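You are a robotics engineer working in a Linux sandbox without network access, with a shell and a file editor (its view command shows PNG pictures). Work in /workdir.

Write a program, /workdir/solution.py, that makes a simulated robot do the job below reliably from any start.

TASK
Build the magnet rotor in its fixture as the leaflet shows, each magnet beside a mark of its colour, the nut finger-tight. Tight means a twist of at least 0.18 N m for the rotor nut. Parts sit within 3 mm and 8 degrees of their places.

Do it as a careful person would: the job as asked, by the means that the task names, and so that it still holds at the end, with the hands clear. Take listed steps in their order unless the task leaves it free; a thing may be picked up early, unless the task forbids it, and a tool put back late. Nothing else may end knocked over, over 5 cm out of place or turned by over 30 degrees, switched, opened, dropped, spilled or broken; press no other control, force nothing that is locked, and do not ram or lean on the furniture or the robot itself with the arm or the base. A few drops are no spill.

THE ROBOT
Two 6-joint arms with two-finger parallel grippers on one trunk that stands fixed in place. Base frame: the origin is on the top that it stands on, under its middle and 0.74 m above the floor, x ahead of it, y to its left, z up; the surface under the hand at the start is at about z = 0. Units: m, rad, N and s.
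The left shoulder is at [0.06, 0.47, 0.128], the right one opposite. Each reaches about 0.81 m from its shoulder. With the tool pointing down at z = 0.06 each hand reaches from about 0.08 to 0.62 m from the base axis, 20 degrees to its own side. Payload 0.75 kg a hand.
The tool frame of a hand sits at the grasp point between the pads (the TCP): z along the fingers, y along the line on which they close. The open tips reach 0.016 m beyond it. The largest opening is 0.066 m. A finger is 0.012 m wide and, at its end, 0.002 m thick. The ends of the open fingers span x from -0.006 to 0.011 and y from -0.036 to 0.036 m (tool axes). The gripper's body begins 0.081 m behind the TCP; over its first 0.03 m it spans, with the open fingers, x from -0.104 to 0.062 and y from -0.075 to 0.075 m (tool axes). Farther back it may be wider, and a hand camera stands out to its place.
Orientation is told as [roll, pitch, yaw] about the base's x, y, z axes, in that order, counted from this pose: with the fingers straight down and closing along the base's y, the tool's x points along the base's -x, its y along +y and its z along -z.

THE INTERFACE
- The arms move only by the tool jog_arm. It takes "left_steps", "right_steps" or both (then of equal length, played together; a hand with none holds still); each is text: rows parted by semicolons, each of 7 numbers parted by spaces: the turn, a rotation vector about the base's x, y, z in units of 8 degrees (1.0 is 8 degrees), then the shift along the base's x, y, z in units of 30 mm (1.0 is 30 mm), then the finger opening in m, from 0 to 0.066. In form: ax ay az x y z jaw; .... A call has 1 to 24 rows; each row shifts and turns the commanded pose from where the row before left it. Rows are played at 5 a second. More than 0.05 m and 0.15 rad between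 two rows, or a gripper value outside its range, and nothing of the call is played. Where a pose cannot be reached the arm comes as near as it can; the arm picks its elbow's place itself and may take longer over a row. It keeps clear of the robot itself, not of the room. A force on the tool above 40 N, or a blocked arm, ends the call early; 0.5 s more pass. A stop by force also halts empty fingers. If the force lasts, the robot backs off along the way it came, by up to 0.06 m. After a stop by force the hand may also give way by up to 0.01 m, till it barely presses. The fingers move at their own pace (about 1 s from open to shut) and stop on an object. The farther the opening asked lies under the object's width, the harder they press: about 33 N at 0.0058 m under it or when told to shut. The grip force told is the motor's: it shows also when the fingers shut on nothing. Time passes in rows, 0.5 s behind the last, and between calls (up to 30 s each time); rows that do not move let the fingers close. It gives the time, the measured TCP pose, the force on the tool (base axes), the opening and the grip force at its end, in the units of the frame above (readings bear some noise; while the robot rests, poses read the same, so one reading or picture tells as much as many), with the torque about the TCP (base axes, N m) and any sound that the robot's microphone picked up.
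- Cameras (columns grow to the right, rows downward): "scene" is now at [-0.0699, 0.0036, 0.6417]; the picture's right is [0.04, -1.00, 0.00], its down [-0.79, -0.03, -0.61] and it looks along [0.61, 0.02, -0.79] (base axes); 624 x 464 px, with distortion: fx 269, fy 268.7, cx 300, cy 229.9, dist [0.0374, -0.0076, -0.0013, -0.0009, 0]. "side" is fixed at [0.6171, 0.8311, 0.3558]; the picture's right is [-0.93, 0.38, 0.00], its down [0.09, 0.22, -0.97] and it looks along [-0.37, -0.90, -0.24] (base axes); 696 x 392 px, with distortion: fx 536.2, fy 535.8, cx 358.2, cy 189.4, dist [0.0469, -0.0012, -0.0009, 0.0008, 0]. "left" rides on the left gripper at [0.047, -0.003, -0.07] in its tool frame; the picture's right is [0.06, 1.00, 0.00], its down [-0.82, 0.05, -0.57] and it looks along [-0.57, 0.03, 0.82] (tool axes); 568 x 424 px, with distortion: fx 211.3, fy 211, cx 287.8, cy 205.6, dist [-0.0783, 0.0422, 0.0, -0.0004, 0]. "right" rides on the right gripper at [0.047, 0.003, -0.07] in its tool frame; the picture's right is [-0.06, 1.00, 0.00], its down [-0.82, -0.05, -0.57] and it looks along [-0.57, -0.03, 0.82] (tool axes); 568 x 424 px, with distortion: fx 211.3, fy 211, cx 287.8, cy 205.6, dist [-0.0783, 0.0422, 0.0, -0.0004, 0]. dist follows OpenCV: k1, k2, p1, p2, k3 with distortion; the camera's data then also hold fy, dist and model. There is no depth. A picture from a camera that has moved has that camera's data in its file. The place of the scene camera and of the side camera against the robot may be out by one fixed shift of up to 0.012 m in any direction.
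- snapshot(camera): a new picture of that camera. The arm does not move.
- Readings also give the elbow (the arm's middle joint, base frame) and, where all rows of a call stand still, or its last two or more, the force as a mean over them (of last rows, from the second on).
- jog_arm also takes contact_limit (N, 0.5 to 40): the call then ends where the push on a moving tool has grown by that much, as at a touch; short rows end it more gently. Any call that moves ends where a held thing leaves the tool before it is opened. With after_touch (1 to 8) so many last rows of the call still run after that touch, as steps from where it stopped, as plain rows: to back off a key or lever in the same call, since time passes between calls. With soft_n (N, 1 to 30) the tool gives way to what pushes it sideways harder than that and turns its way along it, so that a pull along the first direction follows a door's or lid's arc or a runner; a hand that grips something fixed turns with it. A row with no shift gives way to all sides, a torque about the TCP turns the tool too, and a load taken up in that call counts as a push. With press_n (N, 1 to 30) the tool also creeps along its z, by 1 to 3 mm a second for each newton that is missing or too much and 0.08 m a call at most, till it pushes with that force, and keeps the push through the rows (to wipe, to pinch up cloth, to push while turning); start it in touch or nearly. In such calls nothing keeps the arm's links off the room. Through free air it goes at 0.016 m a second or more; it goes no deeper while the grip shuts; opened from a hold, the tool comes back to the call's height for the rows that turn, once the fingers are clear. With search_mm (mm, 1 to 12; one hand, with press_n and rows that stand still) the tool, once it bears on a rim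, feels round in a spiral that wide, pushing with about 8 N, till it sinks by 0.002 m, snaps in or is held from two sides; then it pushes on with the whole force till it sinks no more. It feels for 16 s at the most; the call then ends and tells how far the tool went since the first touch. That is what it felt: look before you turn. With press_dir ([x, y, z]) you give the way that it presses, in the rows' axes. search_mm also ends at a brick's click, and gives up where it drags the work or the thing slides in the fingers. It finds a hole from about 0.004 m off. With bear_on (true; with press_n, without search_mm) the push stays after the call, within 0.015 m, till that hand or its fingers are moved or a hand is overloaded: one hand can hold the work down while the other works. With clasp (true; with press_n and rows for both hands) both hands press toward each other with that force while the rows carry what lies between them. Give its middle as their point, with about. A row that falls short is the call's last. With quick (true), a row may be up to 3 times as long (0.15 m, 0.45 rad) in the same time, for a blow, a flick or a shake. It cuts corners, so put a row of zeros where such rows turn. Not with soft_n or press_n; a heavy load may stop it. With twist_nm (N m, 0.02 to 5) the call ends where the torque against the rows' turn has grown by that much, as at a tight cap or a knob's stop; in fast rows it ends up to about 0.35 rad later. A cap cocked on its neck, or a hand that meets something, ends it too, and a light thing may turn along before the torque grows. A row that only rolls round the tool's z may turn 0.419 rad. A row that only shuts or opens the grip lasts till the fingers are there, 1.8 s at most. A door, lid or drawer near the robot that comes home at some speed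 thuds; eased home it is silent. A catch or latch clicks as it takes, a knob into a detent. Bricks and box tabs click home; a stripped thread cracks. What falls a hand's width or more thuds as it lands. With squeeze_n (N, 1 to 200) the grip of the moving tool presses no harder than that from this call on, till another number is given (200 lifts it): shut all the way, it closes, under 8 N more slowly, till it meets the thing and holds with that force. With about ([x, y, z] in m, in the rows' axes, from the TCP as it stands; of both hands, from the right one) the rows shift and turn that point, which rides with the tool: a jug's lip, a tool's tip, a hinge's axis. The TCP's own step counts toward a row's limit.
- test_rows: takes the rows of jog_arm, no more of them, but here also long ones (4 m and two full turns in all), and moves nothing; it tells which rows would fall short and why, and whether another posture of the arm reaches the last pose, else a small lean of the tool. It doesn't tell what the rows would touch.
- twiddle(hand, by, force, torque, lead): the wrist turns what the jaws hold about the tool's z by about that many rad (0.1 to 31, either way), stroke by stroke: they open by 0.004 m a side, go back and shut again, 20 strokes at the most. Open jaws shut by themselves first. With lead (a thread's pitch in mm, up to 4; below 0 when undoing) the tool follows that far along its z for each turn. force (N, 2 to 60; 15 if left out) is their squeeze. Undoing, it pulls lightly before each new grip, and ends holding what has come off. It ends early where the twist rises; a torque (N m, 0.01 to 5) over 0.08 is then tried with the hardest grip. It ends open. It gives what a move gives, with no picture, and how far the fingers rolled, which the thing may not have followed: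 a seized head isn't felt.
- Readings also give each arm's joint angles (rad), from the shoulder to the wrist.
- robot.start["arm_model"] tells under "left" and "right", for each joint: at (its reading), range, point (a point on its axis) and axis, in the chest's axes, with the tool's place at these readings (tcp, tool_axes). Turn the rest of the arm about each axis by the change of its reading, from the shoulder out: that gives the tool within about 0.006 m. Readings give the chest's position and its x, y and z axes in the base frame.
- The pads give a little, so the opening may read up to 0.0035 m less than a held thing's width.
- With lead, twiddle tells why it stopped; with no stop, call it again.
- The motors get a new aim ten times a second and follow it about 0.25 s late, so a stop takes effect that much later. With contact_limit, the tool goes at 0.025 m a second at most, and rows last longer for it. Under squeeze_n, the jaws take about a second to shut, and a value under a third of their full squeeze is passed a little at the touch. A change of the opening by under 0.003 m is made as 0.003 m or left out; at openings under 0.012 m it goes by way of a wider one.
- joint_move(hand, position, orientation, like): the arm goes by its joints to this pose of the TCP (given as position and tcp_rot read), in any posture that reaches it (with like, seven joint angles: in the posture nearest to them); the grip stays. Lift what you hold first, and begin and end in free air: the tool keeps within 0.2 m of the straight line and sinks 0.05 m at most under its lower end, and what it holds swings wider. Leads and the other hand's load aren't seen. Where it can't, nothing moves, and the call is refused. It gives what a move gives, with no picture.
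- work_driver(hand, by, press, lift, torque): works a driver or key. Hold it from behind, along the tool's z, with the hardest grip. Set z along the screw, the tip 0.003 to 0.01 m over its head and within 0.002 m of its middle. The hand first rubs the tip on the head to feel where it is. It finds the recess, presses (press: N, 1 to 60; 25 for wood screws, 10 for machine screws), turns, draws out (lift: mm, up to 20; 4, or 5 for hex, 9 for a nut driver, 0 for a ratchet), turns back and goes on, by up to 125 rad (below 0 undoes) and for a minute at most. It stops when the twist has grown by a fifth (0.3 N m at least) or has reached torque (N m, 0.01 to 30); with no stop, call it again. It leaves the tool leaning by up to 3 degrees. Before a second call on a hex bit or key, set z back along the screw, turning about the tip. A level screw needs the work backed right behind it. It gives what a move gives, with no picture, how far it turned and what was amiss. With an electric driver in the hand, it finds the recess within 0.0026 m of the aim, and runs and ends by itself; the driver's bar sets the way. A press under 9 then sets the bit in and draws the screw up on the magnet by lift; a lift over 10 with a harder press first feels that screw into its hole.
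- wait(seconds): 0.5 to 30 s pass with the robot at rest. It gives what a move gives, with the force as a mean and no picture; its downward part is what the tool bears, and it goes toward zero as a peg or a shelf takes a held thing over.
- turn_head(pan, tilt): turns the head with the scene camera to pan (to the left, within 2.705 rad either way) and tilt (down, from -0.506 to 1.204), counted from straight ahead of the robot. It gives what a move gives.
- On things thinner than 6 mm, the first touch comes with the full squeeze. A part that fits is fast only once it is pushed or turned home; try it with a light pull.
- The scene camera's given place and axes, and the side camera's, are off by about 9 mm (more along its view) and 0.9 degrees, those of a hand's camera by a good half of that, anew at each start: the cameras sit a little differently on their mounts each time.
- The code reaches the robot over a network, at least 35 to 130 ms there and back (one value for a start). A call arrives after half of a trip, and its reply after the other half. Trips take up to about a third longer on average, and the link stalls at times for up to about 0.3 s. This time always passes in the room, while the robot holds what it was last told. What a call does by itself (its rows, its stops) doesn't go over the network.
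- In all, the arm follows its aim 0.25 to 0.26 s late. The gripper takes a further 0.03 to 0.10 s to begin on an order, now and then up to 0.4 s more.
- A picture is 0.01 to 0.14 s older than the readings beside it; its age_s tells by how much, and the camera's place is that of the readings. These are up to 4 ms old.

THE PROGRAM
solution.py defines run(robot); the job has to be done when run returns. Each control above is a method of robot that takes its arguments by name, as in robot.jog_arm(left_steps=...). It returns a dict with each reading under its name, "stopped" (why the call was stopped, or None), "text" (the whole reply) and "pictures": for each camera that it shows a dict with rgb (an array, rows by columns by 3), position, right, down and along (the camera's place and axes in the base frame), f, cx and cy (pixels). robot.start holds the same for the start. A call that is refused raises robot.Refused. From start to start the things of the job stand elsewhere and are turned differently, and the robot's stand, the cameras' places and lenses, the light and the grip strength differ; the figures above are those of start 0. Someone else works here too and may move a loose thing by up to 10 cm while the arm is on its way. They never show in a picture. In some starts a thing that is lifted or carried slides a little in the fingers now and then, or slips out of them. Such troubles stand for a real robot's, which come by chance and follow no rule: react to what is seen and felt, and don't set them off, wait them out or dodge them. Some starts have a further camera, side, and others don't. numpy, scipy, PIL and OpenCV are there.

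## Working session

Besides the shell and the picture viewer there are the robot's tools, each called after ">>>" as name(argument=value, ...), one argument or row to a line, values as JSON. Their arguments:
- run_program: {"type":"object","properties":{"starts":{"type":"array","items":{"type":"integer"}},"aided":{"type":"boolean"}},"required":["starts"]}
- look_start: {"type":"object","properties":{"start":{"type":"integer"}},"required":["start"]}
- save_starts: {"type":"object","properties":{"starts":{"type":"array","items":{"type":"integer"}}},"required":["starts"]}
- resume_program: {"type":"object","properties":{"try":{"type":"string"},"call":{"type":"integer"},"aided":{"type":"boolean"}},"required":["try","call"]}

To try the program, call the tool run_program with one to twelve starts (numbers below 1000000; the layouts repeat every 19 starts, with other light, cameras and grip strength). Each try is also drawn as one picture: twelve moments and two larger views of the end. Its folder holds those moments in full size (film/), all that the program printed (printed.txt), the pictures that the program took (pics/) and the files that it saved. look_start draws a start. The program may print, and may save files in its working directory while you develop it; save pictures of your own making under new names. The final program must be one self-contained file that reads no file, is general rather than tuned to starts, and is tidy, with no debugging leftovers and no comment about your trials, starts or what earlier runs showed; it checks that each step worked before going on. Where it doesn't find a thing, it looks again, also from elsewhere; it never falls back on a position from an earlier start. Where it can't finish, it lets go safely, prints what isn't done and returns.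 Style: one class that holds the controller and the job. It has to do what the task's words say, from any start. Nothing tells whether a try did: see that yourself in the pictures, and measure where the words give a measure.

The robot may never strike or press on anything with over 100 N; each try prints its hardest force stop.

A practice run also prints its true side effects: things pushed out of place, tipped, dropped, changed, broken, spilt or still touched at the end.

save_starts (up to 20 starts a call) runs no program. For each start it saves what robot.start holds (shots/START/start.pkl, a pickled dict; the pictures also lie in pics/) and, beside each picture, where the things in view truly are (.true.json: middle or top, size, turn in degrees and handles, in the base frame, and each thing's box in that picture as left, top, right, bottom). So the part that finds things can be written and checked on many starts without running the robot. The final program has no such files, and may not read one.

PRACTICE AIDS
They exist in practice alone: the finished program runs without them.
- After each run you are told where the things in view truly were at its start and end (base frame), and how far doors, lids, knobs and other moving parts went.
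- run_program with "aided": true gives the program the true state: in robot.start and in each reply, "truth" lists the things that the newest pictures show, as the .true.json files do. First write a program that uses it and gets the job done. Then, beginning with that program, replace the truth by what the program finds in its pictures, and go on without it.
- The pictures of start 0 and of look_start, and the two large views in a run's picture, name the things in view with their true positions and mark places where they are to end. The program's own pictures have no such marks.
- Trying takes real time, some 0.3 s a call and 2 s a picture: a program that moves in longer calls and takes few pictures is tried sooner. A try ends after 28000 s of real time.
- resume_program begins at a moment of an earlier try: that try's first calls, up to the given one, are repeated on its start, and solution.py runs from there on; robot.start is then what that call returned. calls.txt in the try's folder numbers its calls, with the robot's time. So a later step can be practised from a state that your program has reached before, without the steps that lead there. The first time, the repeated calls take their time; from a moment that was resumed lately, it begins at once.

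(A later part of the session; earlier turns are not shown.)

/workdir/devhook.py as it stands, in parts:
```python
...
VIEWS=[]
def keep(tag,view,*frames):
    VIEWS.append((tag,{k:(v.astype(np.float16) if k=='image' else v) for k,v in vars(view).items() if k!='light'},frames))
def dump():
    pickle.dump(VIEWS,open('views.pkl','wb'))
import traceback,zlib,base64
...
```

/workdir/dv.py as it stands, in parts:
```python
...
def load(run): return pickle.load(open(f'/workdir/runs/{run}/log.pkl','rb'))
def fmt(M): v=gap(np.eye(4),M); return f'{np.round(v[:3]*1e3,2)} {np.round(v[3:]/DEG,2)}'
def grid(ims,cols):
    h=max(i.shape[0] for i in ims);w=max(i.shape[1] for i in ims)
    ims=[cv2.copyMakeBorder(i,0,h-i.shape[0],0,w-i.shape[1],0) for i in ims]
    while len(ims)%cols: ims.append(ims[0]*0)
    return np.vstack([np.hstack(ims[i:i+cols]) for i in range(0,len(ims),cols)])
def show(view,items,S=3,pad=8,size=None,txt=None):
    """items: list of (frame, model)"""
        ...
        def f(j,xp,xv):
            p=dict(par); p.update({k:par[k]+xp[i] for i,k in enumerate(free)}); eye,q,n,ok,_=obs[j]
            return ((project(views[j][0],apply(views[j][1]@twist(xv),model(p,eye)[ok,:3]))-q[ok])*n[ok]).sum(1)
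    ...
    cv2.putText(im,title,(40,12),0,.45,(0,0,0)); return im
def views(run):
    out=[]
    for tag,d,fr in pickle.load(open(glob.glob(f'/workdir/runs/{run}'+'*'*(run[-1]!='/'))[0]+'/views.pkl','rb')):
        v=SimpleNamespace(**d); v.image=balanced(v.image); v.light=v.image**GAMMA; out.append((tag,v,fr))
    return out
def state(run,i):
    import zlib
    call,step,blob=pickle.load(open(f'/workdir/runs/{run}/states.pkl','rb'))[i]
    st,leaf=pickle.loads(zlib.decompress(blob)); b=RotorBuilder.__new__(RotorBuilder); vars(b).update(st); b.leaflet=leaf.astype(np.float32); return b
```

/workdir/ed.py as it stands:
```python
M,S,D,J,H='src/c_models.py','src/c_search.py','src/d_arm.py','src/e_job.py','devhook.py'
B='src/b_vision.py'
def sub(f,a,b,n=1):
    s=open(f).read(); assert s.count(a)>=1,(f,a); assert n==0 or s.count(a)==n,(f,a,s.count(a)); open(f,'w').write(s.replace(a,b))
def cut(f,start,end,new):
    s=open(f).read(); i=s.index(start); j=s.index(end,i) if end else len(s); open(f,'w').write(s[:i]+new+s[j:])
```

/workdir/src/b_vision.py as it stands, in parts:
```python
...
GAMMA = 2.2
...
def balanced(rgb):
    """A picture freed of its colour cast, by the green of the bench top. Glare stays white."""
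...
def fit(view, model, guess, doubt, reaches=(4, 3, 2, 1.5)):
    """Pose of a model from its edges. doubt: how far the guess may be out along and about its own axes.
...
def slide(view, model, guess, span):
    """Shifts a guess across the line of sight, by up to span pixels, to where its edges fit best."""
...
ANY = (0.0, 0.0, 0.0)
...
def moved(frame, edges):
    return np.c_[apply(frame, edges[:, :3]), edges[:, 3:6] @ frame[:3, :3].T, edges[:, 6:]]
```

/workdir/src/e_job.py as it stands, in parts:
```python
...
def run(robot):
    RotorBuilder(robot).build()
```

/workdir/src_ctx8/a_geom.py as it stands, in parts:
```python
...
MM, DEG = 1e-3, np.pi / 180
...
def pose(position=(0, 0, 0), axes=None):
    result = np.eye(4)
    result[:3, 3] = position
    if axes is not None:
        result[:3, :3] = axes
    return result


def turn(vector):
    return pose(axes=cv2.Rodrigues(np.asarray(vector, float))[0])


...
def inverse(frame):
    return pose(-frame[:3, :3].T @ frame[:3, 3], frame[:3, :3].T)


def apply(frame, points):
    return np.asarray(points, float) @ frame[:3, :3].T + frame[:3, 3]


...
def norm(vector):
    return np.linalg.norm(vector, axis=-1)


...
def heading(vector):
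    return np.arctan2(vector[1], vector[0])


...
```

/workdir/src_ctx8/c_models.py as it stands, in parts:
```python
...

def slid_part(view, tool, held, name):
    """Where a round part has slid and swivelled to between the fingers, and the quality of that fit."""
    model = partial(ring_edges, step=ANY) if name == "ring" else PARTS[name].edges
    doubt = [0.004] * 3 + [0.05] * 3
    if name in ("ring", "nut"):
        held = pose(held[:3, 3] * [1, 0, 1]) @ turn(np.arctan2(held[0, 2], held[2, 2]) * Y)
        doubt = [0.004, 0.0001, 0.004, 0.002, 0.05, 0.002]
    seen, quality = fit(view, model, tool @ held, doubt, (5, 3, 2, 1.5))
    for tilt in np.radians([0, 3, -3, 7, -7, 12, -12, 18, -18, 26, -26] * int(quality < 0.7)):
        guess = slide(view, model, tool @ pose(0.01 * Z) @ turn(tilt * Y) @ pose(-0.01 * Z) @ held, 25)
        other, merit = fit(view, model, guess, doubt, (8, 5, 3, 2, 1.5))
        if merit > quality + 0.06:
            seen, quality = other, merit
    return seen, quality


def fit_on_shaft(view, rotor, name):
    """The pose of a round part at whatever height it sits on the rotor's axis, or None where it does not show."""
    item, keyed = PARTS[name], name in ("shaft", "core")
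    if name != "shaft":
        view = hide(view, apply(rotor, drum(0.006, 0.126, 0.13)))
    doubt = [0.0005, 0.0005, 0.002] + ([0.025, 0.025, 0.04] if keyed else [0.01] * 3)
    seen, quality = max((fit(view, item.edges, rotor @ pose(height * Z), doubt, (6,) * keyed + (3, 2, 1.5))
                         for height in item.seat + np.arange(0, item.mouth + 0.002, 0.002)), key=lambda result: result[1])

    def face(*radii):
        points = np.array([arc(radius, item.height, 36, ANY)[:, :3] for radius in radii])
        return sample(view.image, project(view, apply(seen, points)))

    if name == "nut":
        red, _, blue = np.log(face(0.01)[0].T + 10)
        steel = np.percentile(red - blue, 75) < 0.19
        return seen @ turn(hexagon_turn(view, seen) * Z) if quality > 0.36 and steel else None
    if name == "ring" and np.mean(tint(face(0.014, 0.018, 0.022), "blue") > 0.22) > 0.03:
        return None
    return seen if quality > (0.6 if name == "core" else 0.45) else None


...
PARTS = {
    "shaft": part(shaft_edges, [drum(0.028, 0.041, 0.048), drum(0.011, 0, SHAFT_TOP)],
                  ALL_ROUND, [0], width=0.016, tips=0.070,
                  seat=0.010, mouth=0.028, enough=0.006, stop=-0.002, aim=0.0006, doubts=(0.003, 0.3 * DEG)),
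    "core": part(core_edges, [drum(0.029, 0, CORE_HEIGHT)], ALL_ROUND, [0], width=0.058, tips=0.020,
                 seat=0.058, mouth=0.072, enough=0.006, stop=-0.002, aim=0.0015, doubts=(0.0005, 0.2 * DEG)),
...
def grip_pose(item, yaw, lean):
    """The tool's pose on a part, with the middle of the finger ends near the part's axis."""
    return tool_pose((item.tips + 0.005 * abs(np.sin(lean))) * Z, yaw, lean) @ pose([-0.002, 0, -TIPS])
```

```bash
cd /workdir; ls -la runs/043_start66 runs/043_start58 runs/043_start61 2>&1 | head -40; tail -5 runs/043_start66/log.txt; tail -4 runs/043_start66/calls.txt; cat runs/043_start66/printed.txt | tail; free -m; nproc; dmesg 2>/dev/null | tail -5; ls runs | tail -15
```

```text
runs/043_start58:
total 2204
drwxr-xr-x   4 agent agent    4096 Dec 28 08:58 .
drwxr-xr-x 109 agent agent    4096 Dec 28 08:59 ..
drwxr-xr-x   2 agent agent   36864 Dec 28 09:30 .link
-rw-r--r--   1 agent agent   19059 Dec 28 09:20 log.txt
drwxr-xr-x   2 agent agent   12288 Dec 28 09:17 pics
-rw-r--r--   1 agent agent      44 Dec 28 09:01 printed.txt
-rw-r--r--   1 agent agent   93104 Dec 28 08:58 solution.py
-rw-r--r--   1 agent agent 2070965 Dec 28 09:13 states.pkl

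runs/043_start61:
total 1964
drwxr-xr-x   4 agent agent    4096 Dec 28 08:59 .
drwxr-xr-x 109 agent agent    4096 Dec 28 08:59 ..
drwxr-xr-x   2 agent agent   36864 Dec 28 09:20 .link
-rw-r--r--   1 agent agent   20028 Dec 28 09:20 log.txt
drwxr-xr-x   2 agent agent   12288 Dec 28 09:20 pics
-rw-r--r--   1 agent agent       0 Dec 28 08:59 printed.txt
-rw-r--r--   1 agent agent   93104 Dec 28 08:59 solution.py
-rw-r--r--   1 agent agent 1827980 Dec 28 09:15 states.pkl

runs/043_start66:
total 3744
drwxr-xr-x   4 agent agent    4096 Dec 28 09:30 .
drwxr-xr-x 109 agent agent    4096 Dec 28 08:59 ..
-rw-r--r--   1 agent agent   15993 Jan  1  1970 calls.txt
drwxr-xr-x   2 agent agent    4096 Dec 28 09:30 film
-rw-r--r--   1 agent agent 1288627 Jan  1  1970 film.png
-rw-r--r--   1 agent agent   22370 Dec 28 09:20 log.txt
drwxr-xr-x   2 agent agent   20480 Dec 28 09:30 pics
-rw-r--r--   1 agent agent     226 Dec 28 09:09 printed.txt
-rw-r--r--   1 agent agent   93104 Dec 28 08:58 solution.py
-rw-r--r--   1 agent agent 2367394 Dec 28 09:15 states.pkl
934 held #166 nut q0.84 w23.1 [ 0.1 -0.  -0.1] [ 0.  -0.6  0. ]
934 sight #167 l rotor_edges9() q0.93 [ 0. -0. -0.] [0.1 0.1 0. ]
938 sink nut (-1.7,-0.8,33.0|-4) (-0.3,-0.7,32.0|4) (-0.7,-0.4,29.3|4) (-0.7,0.1,25.8|0) (-0.6,-0.1,25.1|5) F9 e0.82
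944 sink nut (-0.6,-0.1,25.1|5) (-0.8,0.3,20.8|4) (0.2,0.9,20.7|2) (0.6,-0.0,20.1|4) (0.8,-0.1,19.7|4) (0.6,-0.4,17.8|4) (0.0,0.4,10.7|4) F13 e0.87
949 sink nut (0.0,0.4,10.7|4) (0.0,0.1,9.5|8) (-0.1,0.2,9.5|10) (0.3,-0.6,9.6|11) (0.2,-0.4,9.5|12) (0.1,-0.2,9.4|13) F18 e0.90
797 950.0 s jog_arm
798 951.4 s jog_arm
799 955.2 s jog_arm
800 955.2 s snapshot
Trouble: the right arm was stopped: stopped in row 5 (right hand): the held thing left the tool; the commanded pose is now the measured one
Trouble: the red is no longer where it was
Trouble: the red is no longer where it was
               total        used        free      shared  buff/cache   available
Mem:            3984         371        3157          13         698        3613
Swap:              0           0           0
2
039_start53
039_start54
039_start55
043_start54
043_start57
043_start58
043_start59
043_start60
043_start61
043_start62
043_start63
043_start64
043_start65
043_start66
043_start67
```

```bash
cd /workdir && cut -c1-420 runs/043_start60/log.txt | head -90
```

```text
4 calibrate_camera None [-3.2  2.8 -1.9] [-0.1  0.2  0.1]
7 calibrate_camera None [ 1.1 -5.7 -1.3] [-0.2 -0.1  0.3]
===== shaft None [0]
10 survey fixture[196 106] tray[ 160 -108] shaft[262  20] core[326 152] ring[302 342] nut[328 -26] stand[178 280]
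10 plan_pick shaft left direct=True lean 0
   jump [ 0.1 -0.1  0.1 -1.3 -0.6  0.6] now [ 0.1 -0.1  0.1 -1.3 -0.6  0.6] [211.  99.]
17 sight #0 l rotor_edges0() q1.00 [14.9 -7.3  0.1] [ 0.   0.  -0.6]
21 sight #1 l rotor_edges0() q1.00 [-1.   1.6 -0. ] [-0.1  0.   0.2]
25 sight #2 l shaft_edges q0.83 [ 3.   1.7 -1. ] [-0.1  0.   0. ]
30 sight #3 l shaft_edges q0.89 [-0.1  3.3 -0.2] [-0.  0. -0.]
33 sight #4 l shaft_edges q0.86 [ 0.3 -1.3  0.5] [ 0.   0.1 -0. ]
35 sight #5 l shaft_edges q0.93 [ 0.4 -0.1 -0.3] [ 0.1 -0.1  0. ]
37 sight #6 l shaft_edges q0.93 [-0.6 -0.7 -0. ] [-0. -0.  0.]
39 sight #7 l shaft_edges q0.87 [-0.2 -0.4 -0.1] [0. 0. 0.]
41 sight #8 l shaft_edges q0.87 [-0.8  0.4  0.3] [ 0.1 -0.1 -0. ]
43 sight #9 l shaft_edges q0.92 [-0.8 -0.3  0.3] [0.1 0.  0. ]
44 sight #10 l shaft_edges q0.92 [ 0.1 -0.  -0.2] [ 0. -0.  0.]
46 sight #11 l shaft_edges q0.92 [-0.6 -0.  -0.4] [ 0. -0.  0.]
49 sight #12 l shaft_edges q0.89 [0.1 0.7 0. ] [-0.  0. -0.]
51 sight #13 l shaft_edges q0.88 [0.3 0.7 0. ] [-0.  0. -0.]
51 find_key -180 True
51 plan_pick shaft left direct=True lean 0
56 sight #14 l shaft_edges q0.89 [1.4 0.4 1. ] [-0.  0. -0.]
58 sight #15 l shaft_edges q0.91 [-0.   0.1 -0.1] [ 0. -0.  0.]
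58 sink None (0.4,-1.9,6.1|3) F3 e1.20
61 sink None (0.4,-1.9,6.1|3) (1.1,-1.7,3.8|4) (0.8,-1.3,1.7|4) (0.2,-0.2,-0.4|4) F7 e1.23
64 held #16 shaft q0.00 w16.5 [0. 0. 0.] [0. 0. 0.]
70 travel miss [ 1.2 -1.2  5.2]
71 held #17 shaft q0.25 w15.4 [0. 0. 0.] [0. 0. 0.]
   jump [-0.3  1.3 -1.6  0.4  1.3 -0.6] now [-0.   0.9 -1.1 -0.8  1.2  0.3] [209. 101.]
71 sight #18 l rotor_edges0() q0.92 [-0.1 -0.3 -0.1] [-0.1 -0.1 -0. ]
73 held #19 shaft q0.49 w15.4 [-6.1  1.1 -8.4] [-1.6  1.9 -0. ]
73 sight #20 l rotor_edges0() q0.98 [ 0.1  0.2 -0.2] [ 0.5  0.5 -0.1]
78 sink shaft (-4.8,0.5,33.7|5) (-3.6,-0.4,33.7|5) (-1.9,-0.9,33.3|5) (1.0,-0.6,32.6|8) (2.4,-0.9,32.3|10) F13 e1.71
80 held #21 shaft q0.70 w15.4 [  2.2  -4.1 -11.7] [-1.9 -0.3 13.9]
80 sight #22 l rotor_edges0() q1.00 [-0.6 -1.   0.1] [0.3 0.2 0.5]
82 held #23 shaft q0.75 w15.4 [ 2.3 -0.9  0.1] [-1.8 -2.4 21.8]
82 sight #24 l rotor_edges0() q0.99 [-0.7 -1.1  0.2] [0.3 0.2 0.5]
86 sink shaft (2.9,-0.7,36.8|-6) (2.9,-4.1,36.1|1) (0.8,-0.9,32.2|0) (-0.0,-0.7,29.7|-2) F13 e1.61
87 held #25 shaft q0.74 w15.4 [-0.1 -0.4 -0.4] [-0.6  0.2  0. ]
87 sight #26 l rotor_edges0() q0.98 [-0.3 -1.2 -0. ] [0.3 0.1 0.1]
89 held #27 shaft q0.80 w15.4 [ 0.9 -0.2 -0.2] [-0.4 -1.4  0. ]
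89 sight #28 l rotor_edges0() q0.94 [-0.4 -0.6 -0.1] [0.  0.2 0.2]
92 sink shaft (1.8,-1.6,36.1|-4) (1.8,-3.5,36.1|-0) (1.8,-3.2,33.7|1) (0.5,-1.1,30.2|1) F9 e1.55
93 held #29 shaft q0.80 w15.4 [ 0.2 -0.1  0. ] [-0.1 -0.3  0. ]
93 sight #30 l rotor_edges0() q0.99 [-0.  -0.7  0.2] [0.1 0.1 0.1]
94 held #31 shaft q0.84 w15.4 [ 0.1  0.1 -0.4] [ 0.1  0.  -0. ]
94 sight #32 l rotor_edges0() q0.99 [-0.2  0.  -0.1] [-0.1 -0.   0. ]
99 sink shaft (-0.5,-1.8,36.8|2) (0.8,-0.7,35.1|2) (0.3,0.6,31.9|2) (0.6,0.3,31.6|1) (0.8,-0.9,29.8|3) F3 e1.53
100 held #33 shaft q0.84 w15.4 [ 0.  -0.1  0. ] [-0.  0. -0.]
100 sight #34 l rotor_edges0() q0.99 [ 0.  -0.2  0.1] [-0.   0.1  0. ]
101 held #35 shaft q0.78 w15.4 [-0.   0.   0.1] [ 0. -0.  0.]
101 sight #36 l rotor_edges0() q0.98 [ 0.2 -0.3  0.2] [ 0.3 -0.  -0. ]
106 sink shaft (0.2,-1.4,37.3|-1) (0.6,-0.7,36.3|-0) (0.4,-0.4,34.2|-1) (0.4,0.2,32.9|-1) (0.3,0.1,31.3|-1) (0.1,0.1,30.2|-1) F13 e1.54
113 sink shaft (0.1,0.1,30.2|-1) (0.2,-0.1,28.2|-0) (0.2,0.2,27.4|-0) (-0.3,0.4,25.6|0) (0.5,-0.6,25.6|-0) (0.9,-1.4,25.5|4) (1.2,-1.8,25.4|6) (1.1,-1.9,25.5|8) F14 e1.57
115 held #37 shaft q0.74 w15.4 [-0.   0.9  0.1] [ 0.5 -0.  -0. ]
115 sight #38 l rotor_edges0() q0.99 [ 0.   0.6 -0.2] [-0.1 -0.1 -0. ]
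117 held #39 shaft q0.70 w15.4 [-0.2  0.1  0. ] [-0.   0.2 -0. ]
117 sight #40 l rotor_edges0() q1.00 [-0.  -0.  -0.2] [-0.  -0.2  0. ]
122 sink shaft (-1.1,-1.0,36.3|-1) (-0.4,-0.9,35.0|-1) (-0.2,-0.6,33.7|-1) (-0.3,0.3,31.3|-1) (-0.1,-0.4,31.2|-0) (-0.2,0.5,29.6|-0) F13 e1.56
128 sink shaft (-0.2,0.5,29.6|-0) (0.0,-0.2,29.3|0) (0.1,0.2,27.0|-0) (0.2,-0.4,26.2|-0) (0.7,-0.8,26.0|3) (1.0,-1.2,25.9|6) (1.6,-1.8,25.6|7) F14 e1.58
130 held #41 shaft q0.76 w15.4 [ 0.7 -0.1 -0. ] [-0.7 -1.5 -0. ]
130 sight #42 l rotor_edges0() q0.99 [ 0.1 -0.  -0. ] [-0. -0. -0.]
132 held #43 shaft q0.72 w15.4 [ 0.1 -0.  -0.1] [-0.  0. -0.]
132 sight #44 l rotor_edges0() q1.00 [-0.   0.1  0. ] [-0.1 -0.1  0.1]
137 sink shaft (0.3,0.3,35.0|-6) (0.4,0.6,34.5|-4) (0.8,-0.5,34.1|-2) (1.3,-1.8,33.9|-1) (1.1,-1.9,31.9|2) (0.7,-1.3,29.4|1) F4 e1.52
138 held #45 shaft q0.79 w15.4 [-0.  -0.   0.1] [-0.1 -0.  -0. ]
138 sight #46 l rotor_edges0() q1.00 [0.1 0.2 0. ] [-0.1 -0.2 -0. ]
140 held #47 shaft q0.74 w15.4 [ 0.1 -0.   0. ] [-0. -0. -0.]
140 sight #48 l rotor_edges0() q0.99 [-0.1  0.2 -0.1] [-0.1 -0.1  0. ]
145 sink shaft (0.8,-1.5,37.2|-1) (0.5,-1.4,36.1|-1) (0.0,0.0,34.0|-1) (0.5,-0.4,33.2|-1) (-0.0,-0.5,32.1|-0) (-0.1,-0.1,30.1|-0) F13 e1.53
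151 sink shaft (-0.1,-0.1,30.1|-0) (-0.1,0.2,28.3|0) (-0.1,0.1,27.3|-1) (-0.3,0.1,26.3|-0) (0.0,-0.7,25.7|2) (0.7,-1.4,25.4|5) (1.1,-1.6,25.4|5) (1.0,-1.8,25.4|7) F14 e1.56
!!!!! the shaft does not go in ['fp2', 'advance', 'mount']
===== shaft None [1]
161 held #49 shaft q0.63 w15.4 [-0.6  0.6  0.3] [0.1 0.1 0. ]
170 sink shaft (1.9,0.8,8.7|2) (1.3,0.5,6.2|2) (1.4,1.0,4.5|2) (1.2,-0.1,3.5|3) (1.1,0.4,1.7|2) (0.5,0.3,-0.7|2) (0.4,0.0,-1.4|4) (0.5,-1.3,-1.8|9) F10 e1.80
176 put_down {'core': array([326., 152.]), 'ring': array([302., 342.]), 'nut': array([328., -26.]), 'shaft': array([ 60., 119.])}
185 survey fixture[196 106] tray[ 160 -108] stand[178 280] shaft[166 248] core[326 152] ring[302 342] nut[328 -26]
185 plan_pick shaft left direct=True lean 0
191 sight #50 l shaft_edges q0.37 NONE [183.  266.    4.2] [ 3.4 -1.1  0.6]
!!!!! the shaft is not where it seemed to be ['fp2', 'advance', 'fetch', 'pick_loose']
===== shaft None [2]
200 survey fixture[196 106] tray[ 160 -108] stand[178 280] shaft[278 322] core[326 152] ring[198 288] nut[328 -26]
200 plan_pick shaft left direct=True lean 0
206 sight #51 l shaft_edges q0.36 NONE [314.1 325.1 -17.6] [-7.3 -2.8  0.7]
!!!!! the shaft is not where it seemed to be ['fp2', 'advance', 'fetch', 'pick_loose']
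===== shaft None [3]
229 survey fixture[196 106] tray[ 160 -108] stand[178 280] shaft[290 298] core[332 172] ring[312 378] nut[330 -16]
229 plan_pick shaft left direct=True lean 0
235 sight #52 l shaft_edges q0.38 NONE [313.6 327.9 -10.7] [2.9 2.5 0.6]
```

```bash
cd /workdir && cat t22.py; python - <<'E'
from dv import *
V=views('043_start60')
ims=[]
for i in (15,16,17,19,21,23,27,35,49):
    tag,v,fr=V[i]
    ims.append(show(v,[(fr[0],shaft_edges)],S=2,pad=None,txt=f'{i} {tag}')[0:660,240:900])
    print(i,tag,fmt(inverse(fr[-1])@fr[0]))
cv2.imwrite('v/a.png',cv2.resize(grid(ims,3),None,fx=.75,fy=.75,interpolation=cv2.INTER_AREA))
E
```

```text
from dv import *
import sys
V=views(sys.argv[1]); ims=[]
for i in map(int,sys.argv[3:]):
    t,v,fr=V[i]; name=sys.argv[2]
    ims.append(show(v,[(fr[0],PARTS[name].edges)] if name in PARTS else [(fr[0],partial(rotor_edges,built=name.split(',')))],3,30,380,f'{i} {t}'))
cv2.imwrite('v/a.png',grid(ims,3))
15 shaft_edges [ 3.91 -0.44 91.78] [  -0.18 -179.57   -0.4 ]
16 held shaft [ 1.8   0.   82.97] [  -0.2  -179.46   -0.21]
17 held shaft [ 1.8   0.   82.97] [  -0.2  -179.46   -0.21]
19 held shaft [ 8.02  1.07 91.29] [  -0.2  -177.54   -2.75]
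21 held shaft [  6.32  -3.35 102.96] [ -21.7  -176.3    -5.25]
23 held shaft [  3.88  -3.68 102.93] [ -55.39 -170.82   -6.91]
27 held shaft [  2.85  -3.71 103.54] [ 55.23 169.97   7.76]
35 held shaft [  2.59  -3.5  103.75] [ 55.16 169.69   7.52]
49 held shaft [  3.45  -2.35 103.42] [ 54.86 168.51   7.13]
```

View /workdir/v/a.png

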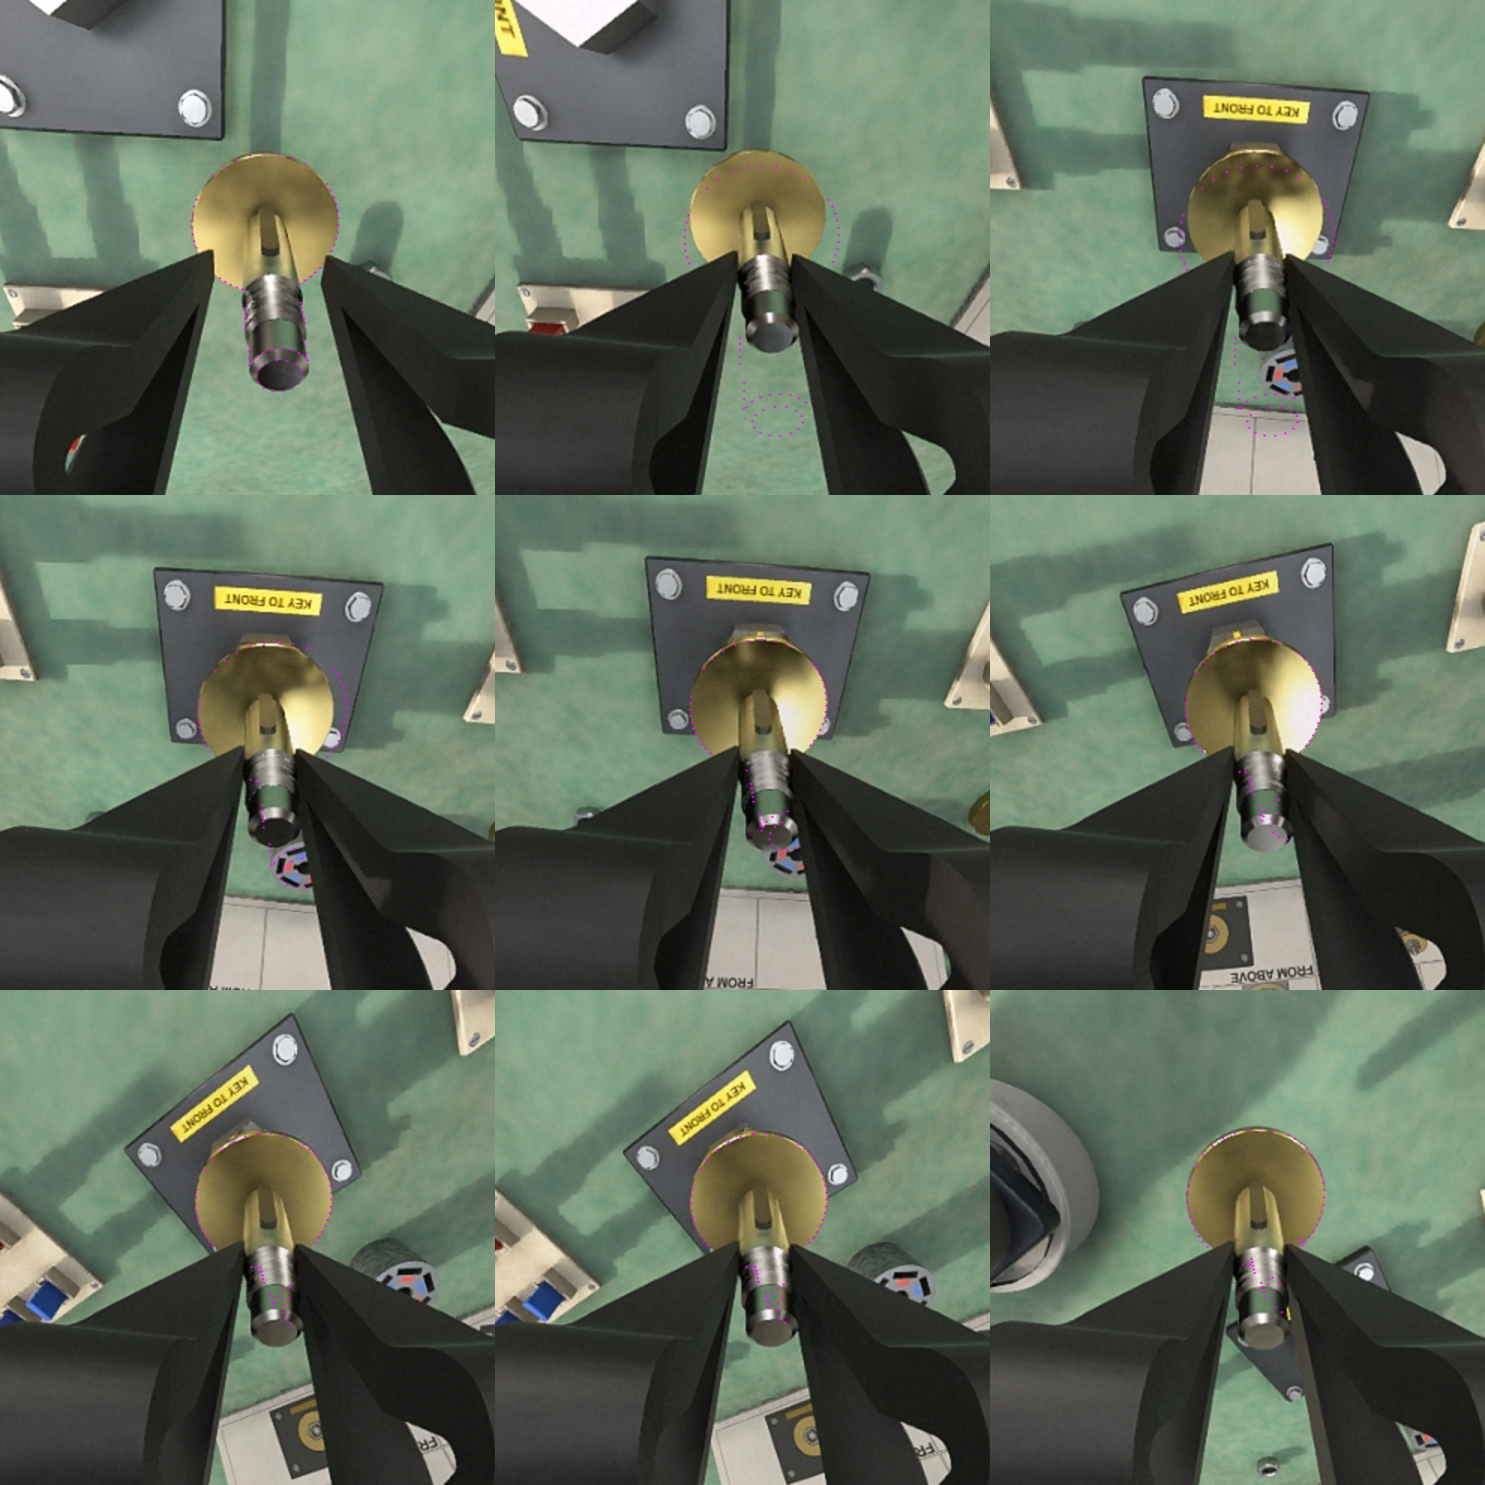

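```bash
cd /workdir && python - <<'E'
from ed import *
sub(H,'''    VIEWS.append((tag,{k:(v.astype(np.float16) if k=='image' else v) for k,v in vars(view).items() if k!='light'},frames))
def dump():
    pickle.dump(VIEWS,open('views.pkl','wb'))''','''    VIEWS.append(tag)
    with open('views.pk2','ab') as f: pickle.dump((tag,{k:(np.round(v).astype(np.uint8) if k=='image' else v) for k,v in vars(view).items() if k!='light'},frames),f)
def dump(): pass''')
cut('dv.py','def views(run):','def state(','''def raw_views(run):
    import os
    d=glob.glob(f'/workdir/runs/{run}'+'*'*(run[-1]!='/'))[0]
    if os.path.exists(d+'/views.pkl'): yield from pickle.load(open(d+'/views.pkl','rb'))
    elif os.path.exists(d+'/views.pk2'):
        with open(d+'/views.pk2','rb') as f:
            while f.peek(1): yield pickle.load(f)
def mkview(d):
    v=SimpleNamespace(**d); v.image=balanced(v.image); v.light=v.image**GAMMA; return v
class Lazy(list):
    def __getitem__(s,i):
        t,d,fr=list.__getitem__(s,i); return t,mkview(d),fr
    def __iter__(s): return (s[i] for i in range(len(s)))
def views(run): return Lazy(raw_views(run))
''')
E
cat > t43.py <<'E'
from dv import *
import os
out=[]
for d in sorted(glob.glob('runs/03[5-9]_*')+glob.glob('runs/04*_*')):
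    n=os.path.basename(d)
    for i,(tag,v,fr) in enumerate(raw_views(n+'/')):
        if tag in('held shaft','held core','held ring','held nut'):
            v=dict(v); v['image']=np.round(v['image'].astype(np.float32)).astype(np.uint8); out.append((n,i,tag[5:],v,fr))
pickle.dump(out,open('held.pkl','wb')); print(len(out))
for name in('shaft','core'):
    R=[]
    for n,i,t,v,fr in out:
        if t==name and '043_start60' not in n:
            v=mkview(v); s,q=fit(v,PARTS[name].edges,fr[0],[.004]*3+[.05]*3); h=inverse(fr[1])@s
            g=apply(h,PARTS[name].tips*Z+.005*Z)
            R.append((q,g[0]*1e3,g[1]*1e3,g[2]*1e3,h[0,2]/DEG,h[1,2]/DEG))
    R=np.array(R); print(name,len(R)); print(np.percentile(R,[0,3,25,50,75,97,100],axis=0).round(2))
E
python t43.py
```

```text
475
shaft 116
[[ 0.19  0.27 -0.25  5.99 -0.53 -1.69]
 [ 0.71  0.93 -0.15  6.53 -0.37 -0.74]
 [ 0.8   1.58 -0.04  8.89 -0.04 -0.39]
 [ 0.85  2.09  0.03  9.63  0.14  0.06]
 [ 0.88  2.53  0.08 10.26  0.34  0.38]
 [ 0.94  3.5   0.18 10.84  0.59  0.63]
 [ 0.98  3.83  0.63 13.66 25.01  0.99]]
core 99
[[  0.91  -0.11  -0.17   6.64 -15.88  -0.32]
 [  0.92   0.31  -0.13   7.89 -15.39  -0.28]
 [  0.98   1.09  -0.03   9.67  -0.12  -0.09]
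 [  0.99   1.55   0.02  10.23   0.08  -0.01]
 [  1.     2.26   0.06  10.44   0.31   0.18]
 [  1.     3.28   0.12  13.55   0.64   0.39]
 [  1.     3.31   0.13  16.81   0.68   0.42]]
```

```bash
cd /workdir && cat > e2.py <<'E'
from ed import *
cut(M,'def slid_part(','def fit_on_shaft','''def slid_part(view, tool, held, name):
    """Where a round part has slid and swivelled to between the fingers, and the quality of that fit."""
    item, flat = PARTS[name], name in ("ring", "nut")
    edges = partial(ring_edges, step=ANY) if name == "ring" else item.edges
    pinch = pose(apply(held, (item.tips + 0.005) * Z) * [1, 0, 1]) @ turn(np.arctan2(held[0, 2], held[2, 2]) * Y)
    inside = pose(-(item.tips + 0.005) * Z) @ turn(heading((inverse(pinch) @ held)[:3, 0]) * Z)
    doubt = [0.004, 0.0001, 0.004, 0.002 if flat else 0.005, 0.05, 0.05 if name == "core" else 0.002]

    def model(eye):
        return moved(inside, edges(apply(inverse(inside), eye)))

    def rated(guess, reaches):
        seen, quality = fit(view, model, guess, doubt, reaches)
        beside, _, askew, _ = (inverse(tool) @ seen)[1, ::-1][[0, 0, 1, 1]]
        return seen @ inside, quality * (abs(beside) < 0.0025 and abs(askew) < 3 * DEG)

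    best = rated(tool @ pinch, (5, 3, 2, 1.5))
    drops = [0.0] if flat else np.arange(0, 0.025, 0.004)
    slips = product(drops, np.radians([0, 3, -3, 7, -7, 11, -11, 15, -15, 20, -20, 26, -26]))
    for drop, tilt in sorted(slips, key=lambda slip: slip[0] + 0.05 * abs(slip[1])) * int(best[1] < 0.7):
        guess = tool @ pose((0.01 + drop) * Z) @ turn(tilt * Y) @ pose(-0.01 * Z) @ pinch
        other = rated(slide(view, model, guess, 25), (8, 5, 3, 2, 1.5))
        if other[1] > best[1] + 0.06:
            best = other
        if best[1] > 0.85:
            break
    return best


''')
sub(M,'''        beside, _, askew, _ = (inverse(tool) @ seen)[1, ::-1][[0, 0, 1, 1]]
''','''        askew, beside = (inverse(tool) @ seen)[1, 2:]
''')
E
python e2.py; cat > t44.py <<'E'
from dv import *
import sys,time
D=pickle.load(open('held.pkl','rb')); rng=np.random.default_rng(0)
mode=sys.argv[1]
for name in sys.argv[2:]:
    R=[]; items=[d for d in D if d[2]==name]
    if mode=='slip': items=[d for d in items if 'start60' not in d[0]][::4]
    if mode=='60': items=[d for d in items if 'start60' in d[0]]
    for n,i,t,v,fr in items:
        v=mkview(v); h=inverse(fr[1])@fr[0]; h0=h
        if mode=='60': h0=inverse(grip_pose(PARTS[name],0,0))
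        if mode=='slip':
            dr=rng.uniform(0,{'shaft':.02,'core':.012}.get(name,.003)); ti=rng.normal()*8*DEG*(rng.random()<.6)
            h0=pose([rng.normal()*.002,0,.01-dr])@turn(ti*Y)@pose(-.01*Z)@h
        t0=time.time(); s,q=slid_part(v,fr[1],h0,name); h1=inverse(fr[1])@s
        e=(h1[:3,3]-h[:3,3])*1e3; a=np.degrees(np.arcsin(np.clip(norm(np.cross(h1[:3,2],h[:3,2])),0,1)))
        R.append((q,norm(e[:2]),abs(e[2]),a,time.time()-t0))
        if mode=='60': print(i,round(q,2),fmt(h1))
        elif norm(e[:2])>1 or abs(e[2])>2.5 or q<.5: print(name,n,i,round(q,2),e.round(1),round(a,1),(round(dr*1e3),round(ti/DEG)) if mode=='slip' else '')
    print(name,len(R)); print(np.percentile(np.array(R),[0,10,50,90,100],axis=0).round(2))
E
python t44.py 60 shaft; python t44.py same shaft core ring nut
```

```text
16 0.75 [  2.49  -1.13 101.94] [ -0.02 179.23   0.89]
17 0.93 [  3.15   0.19 102.89] [  0.01 179.77  -0.23]
19 0.88 [  3.98   0.39 102.84] [  -0.01 -179.68    0.46]
21 0.87 [  7.05  -1.05 103.25] [  -0.   -177.21   -0.96]
23 0.88 [  6.85  -0.8  102.66] [  -0.   -177.55   -0.64]
25 0.93 [  6.85  -1.03 103.43] [  -0.   -177.25   -0.99]
27 0.89 [  7.01  -1.01 103.39] [  -0.   -177.25   -0.93]
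29 0.95 [  6.96  -0.97 103.53] [  -0.02 -177.24   -0.95]
31 0.95 [  6.95  -1.01 103.45] [  -0.   -177.27   -0.93]
33 0.92 [  6.91  -0.97 103.34] [  -0.   -177.34   -0.81]
35 0.85 [  6.95  -0.95 103.3 ] [  -0.   -177.33   -0.76]
37 0.97 [  7.22  -0.48 103.02] [  -0.   -177.25   -0.32]
39 0.97 [  7.47  -0.23 103.35] [   0.   -176.98   -0.26]
41 0.95 [  8.55   0.07 103.21] [   0.   -176.29    0.07]
43 0.89 [  8.79   0.07 103.22] [   0.   -176.17    0.08]
45 0.95 [  8.51   0.04 103.18] [   0.   -176.33    0.06]
47 0.97 [  8.53  -0.04 103.16] [   0.   -176.32    0.03]
49 0.98 [  9.75   0.36 102.87] [   0.   -175.61    0.35]
shaft 18
[[ 0.75  1.32  0.02  0.82  0.22]
 [ 0.86  2.1   0.16  2.49  0.24]
 [ 0.93  4.99  0.5   6.56  0.49]
 [ 0.97  6.49 13.77  8.55  1.3 ]
 [ 0.98  6.86 19.92  9.15  5.06]]
shaft 039_start42 18 0.73 [24.9 -0.4 27.9] 17.2 
shaft 043_start60 16 0.81 [ 0.6 -1.2 19.1] 1.3 
shaft 043_start60 17 0.92 [ 1.4  0.2 20. ] 0.8 
shaft 043_start60 19 0.93 [-4.  -0.6 11.7] 2.9 
shaft 043_start60 21 0.93 [0.7 2.4 0.2] 3.1 
shaft 043_start60 23 0.88 [3.2 3.  0.4] 5.4 
shaft 043_start60 25 0.92 [3.1 3.1 0.4] 5.9 
shaft 043_start60 27 0.87 [4.3 2.8 0.1] 6.7 
shaft 043_start60 29 0.94 [4.3 2.6 0.1] 6.8 
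shaft 043_start60 31 0.92 [ 4.4  2.5 -0.3] 6.6 
shaft 043_start60 33 0.92 [ 4.4  2.6 -0.3] 6.7 
shaft 043_start60 35 0.86 [-0.1  2.8  0.2] 4.4 
shaft 043_start60 37 0.94 [ 4.2  2.3 -0.4] 6.5 
shaft 043_start60 39 0.92 [ 4.2  2.4 -0.3] 6.5 
shaft 043_start60 41 0.81 [1.1 2.5 0.3] 3.7 
shaft 043_start60 43 0.74 [0.8 2.4 0.2] 3.5 
shaft 043_start60 45 0.71 [0.6 2.5 0.3] 3.6 
shaft 043_start60 47 0.74 [0.8 2.4 0.4] 3.5 
shaft 043_start60 49 0.73 [0.6 2.6 0.5] 3.8 
shaft 134
[[ 0.66  0.    0.    0.01  0.01]
 [ 0.73  0.07  0.01  0.05  0.01]
 [ 0.84  0.17  0.05  0.13  0.01]
 [ 0.92  2.59  0.31  3.52  0.31]
 [ 0.98 24.87 27.91 17.19  5.46]]
core 99
[[0.91 0.   0.   0.   0.02]
 [0.96 0.01 0.   0.01 0.02]
 [0.99 0.04 0.   0.06 0.03]
 [1.   0.09 0.01 0.14 0.03]
 [1.   0.13 0.03 0.2  0.03]]
ring 035_start32 101 0.8 [-1.2 -0.1  1.4] 1.2 
ring 035_start35 117 0.84 [-1.3 -0.4  2.5] 2.9 
ring 035_start35 119 0.75 [-0.9 -0.5  2.1] 2.7 
ring 035_start37 125 0.78 [-1.5 -0.5  3. ] 3.6 
ring 035_start37 127 0.77 [-1.4 -0.7  2.9] 3.1 
ring 035_start37 129 0.77 [-1.4 -0.7  3.2] 3.7 
ring 035_start37 131 0.75 [-1.7 -1.   3.8] 4.1 
ring 035_start37 133 0.74 [-1.4 -0.6  2.8] 3.4 
ring 035_start37 135 0.81 [-1.9 -1.   3.9] 4.3 
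ring 035_start37 137 0.75 [-1.7 -1.   4. ] 4.6 
ring 035_start37 139 0.79 [-1.5 -0.9  3.6] 4.6 
ring 035_start37 141 0.81 [-1.5 -0.9  3.6] 4.4 
ring 035_start37 143 0.81 [-1.4 -0.8  3.3] 3.9 
ring 035_start37 145 0.79 [-1.5 -0.8  3.4] 4.3 
ring 035_start37 147 0.8 [-1.5 -0.9  3.5] 4.1 
ring 035_start37 149 0.8 [-1.3 -0.6  2.9] 3.8 
ring 035_start37 151 0.81 [-1.3 -0.9  3.4] 4.3 
ring 035_start37 153 0.81 [-1.1 -0.6  2.7] 4.7 
ring 035_start37 162 0.77 [-1.  -0.2  2. ] 2.2 
ring 035_start37 165 0.69 [-1.4  0.6  2.7] 3.1 
ring 035_start37 167 0.8 [-1.1 -0.5  2.1] 1.4 
ring 035_start37 171 0.79 [-0.9 -0.4  2. ] 1.2 
ring 035_start37 173 0.74 [-1.2 -0.4  2.4] 1.7 
ring 035_start37 193 0.75 [-0.9 -0.6  1.9] 1.2 
ring 132
[[0.69 0.   0.   0.   0.01]
 [0.75 0.01 0.01 0.03 0.01]
 [0.81 0.1  0.15 0.35 0.01]
 [0.88 1.48 2.81 3.38 0.01]
 [0.95 2.15 3.99 4.69 0.72]]
nut 039_start52 166 0.87 [-1.1  0.   1.6] 1.9 
nut 110
[[0.79 0.   0.   0.   0.01]
 [0.85 0.   0.   0.01 0.01]
 [0.92 0.02 0.02 0.05 0.01]
 [0.97 0.12 0.1  0.4  0.01]
 [0.99 1.07 1.58 1.91 0.02]]
```

```bash
cd /workdir && grep -B6 -A8 "held #18 " runs/039_start42/log.txt | cut -c1-250; python t44.py slip shaft core ring nut; python - <<'E'
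from dv import *
V=views('039_start42'); ims=[]
for i in (17,18):
    t,v,fr=V[i]
    it=[(fr[0],shaft_edges)]
    if 'held' in t: s,q=slid_part(v,fr[1],inverse(fr[1])@fr[0],'shaft'); print(q,fmt(inverse(fr[1])@s),fmt(inverse(fr[1])@fr[0])); it.append((s,shaft_edges))
    ims.append(show(v,it,S=2,pad=None)[:660,240:900])
cv2.imwrite('v/a.png',grid(ims,2))
E
```

```text
58 plan_pick shaft left direct=False lean 0
68 sight #15 l shaft_edges q0.87 [0.  0.1 1.5] [-0. -0. -0.]
70 sight #16 l shaft_edges q0.83 [ 0.3  0.1 -0.2] [-0.1  0.  -0.1]
71 sink None (1.1,-0.8,8.9|3) (0.4,-0.2,6.3|4) F7 e1.25
75 sink None (0.4,-0.2,6.3|4) (0.1,-0.3,5.2|3) (0.1,0.2,3.2|3) (0.9,-0.3,2.6|3) (0.2,0.3,0.3|3) F5 e1.27
78 held #17 shaft q0.90 w15.4 [1.  0.1 0.8] [-0.2 -0.5 -0. ]
86 held #18 shaft q0.15 w15.4 [31.6  1.4  3.4] [  0.8 -25.7   0.1]
91 sink shaft (1.0,0.5,18.1|9) (1.0,0.2,18.1|11) (1.0,0.1,18.1|15) F17 e0.87
97 put_down {'core': array([308., 254.]), 'ring': array([408., -26.]), 'nut': array([ 372., -244.]), 'shaft': array([181.,   0.])}
106 survey fixture[310 -58] tray[ 268 -268] stand[298 116] shaft[174   2] core[308 254] ring[408 -26] nut[ 372 -244]
106 plan_pick shaft right direct=True lean 0
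   jump [ 0.1  0.2  0.1 -1.5 -0.8 -0. ] now [ 0.1  0.2  0.1 -1.5 -0.8 -0. ] [315. -53.]
114 sight #19 r rotor_edges0() q0.99 [5.3 5.3 0.2] [-0.  0.  0.]
117 sight #20 r rotor_edges0() q1.00 [ 0.1 -0.4  0. ] [ 0.  0. -0.]
123 sight #21 r shaft_edges q0.85 [ 6.8  2.3 -1.4] [0.1 0.1 0. ]
shaft 035_start35 18 0.66 [0.8 1.1 0. ] 0.7 (17, 0)
shaft 037_start38 24 0.65 [-5.  -0.5 -0.5] 6.0 (10, 0)
shaft 29
[[0.65 0.04 0.   0.03 0.01]
 [0.71 0.08 0.01 0.06 0.02]
 [0.83 0.21 0.06 0.12 5.23]
 [0.88 0.57 0.21 0.4  5.45]
 [0.94 5.06 0.97 5.99 5.52]]
core 25
[[0.9  0.   0.   0.01 0.02]
 [0.95 0.03 0.   0.03 0.02]
 [0.99 0.11 0.01 0.14 0.12]
 [1.   0.34 0.08 0.42 0.76]
 [1.   0.78 0.37 0.8  1.1 ]]
ring 035_start35 117 0.82 [-1.6 -0.6  2.9] 3.4 (2, -4)
ring 035_start36 133 0.71 [-4.   0.   2.4] 6.9 (1, 10)
ring 035_start37 127 0.75 [-1.3 -0.5  2.7] 3.0 (1, 0)
ring 035_start37 135 0.72 [-0.9 -1.   2.7] 4.0 (2, 0)
ring 035_start37 151 0.78 [-1.2 -1.   3.3] 4.3 (3, -3)
ring 035_start37 171 0.75 [-1.1 -0.6  2.3] 1.6 (2, 0)
ring 037_start37 119 0.71 [-1.3 -0.   0.4] 3.5 (3, 0)
ring 33
[[0.64 0.01 0.   0.02 0.01]
 [0.71 0.05 0.12 0.28 0.01]
 [0.78 0.36 0.57 1.33 0.05]
 [0.87 1.38 2.63 3.72 0.58]
 [0.9  3.96 3.28 6.88 0.62]]
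nut 28
[[0.84 0.   0.   0.01 0.01]
 [0.86 0.02 0.02 0.02 0.01]
 [0.92 0.12 0.11 0.37 0.01]
 [0.96 0.39 0.46 0.98 0.28]
 [0.96 0.66 0.71 1.28 0.62]]
0.8421052631578947 [ 0.81 -0.05 85.13] [   0.22 -179.57   -0.17] [ 0.83  0.12 85.13] [   0.22 -179.57   -0.08]
0.7166666666666667 [ -5.82   1.04 110.18] [ -0.34 172.09   0.12] [-30.81   1.48  81.98] [ -0.09 154.75  -0.99]
```

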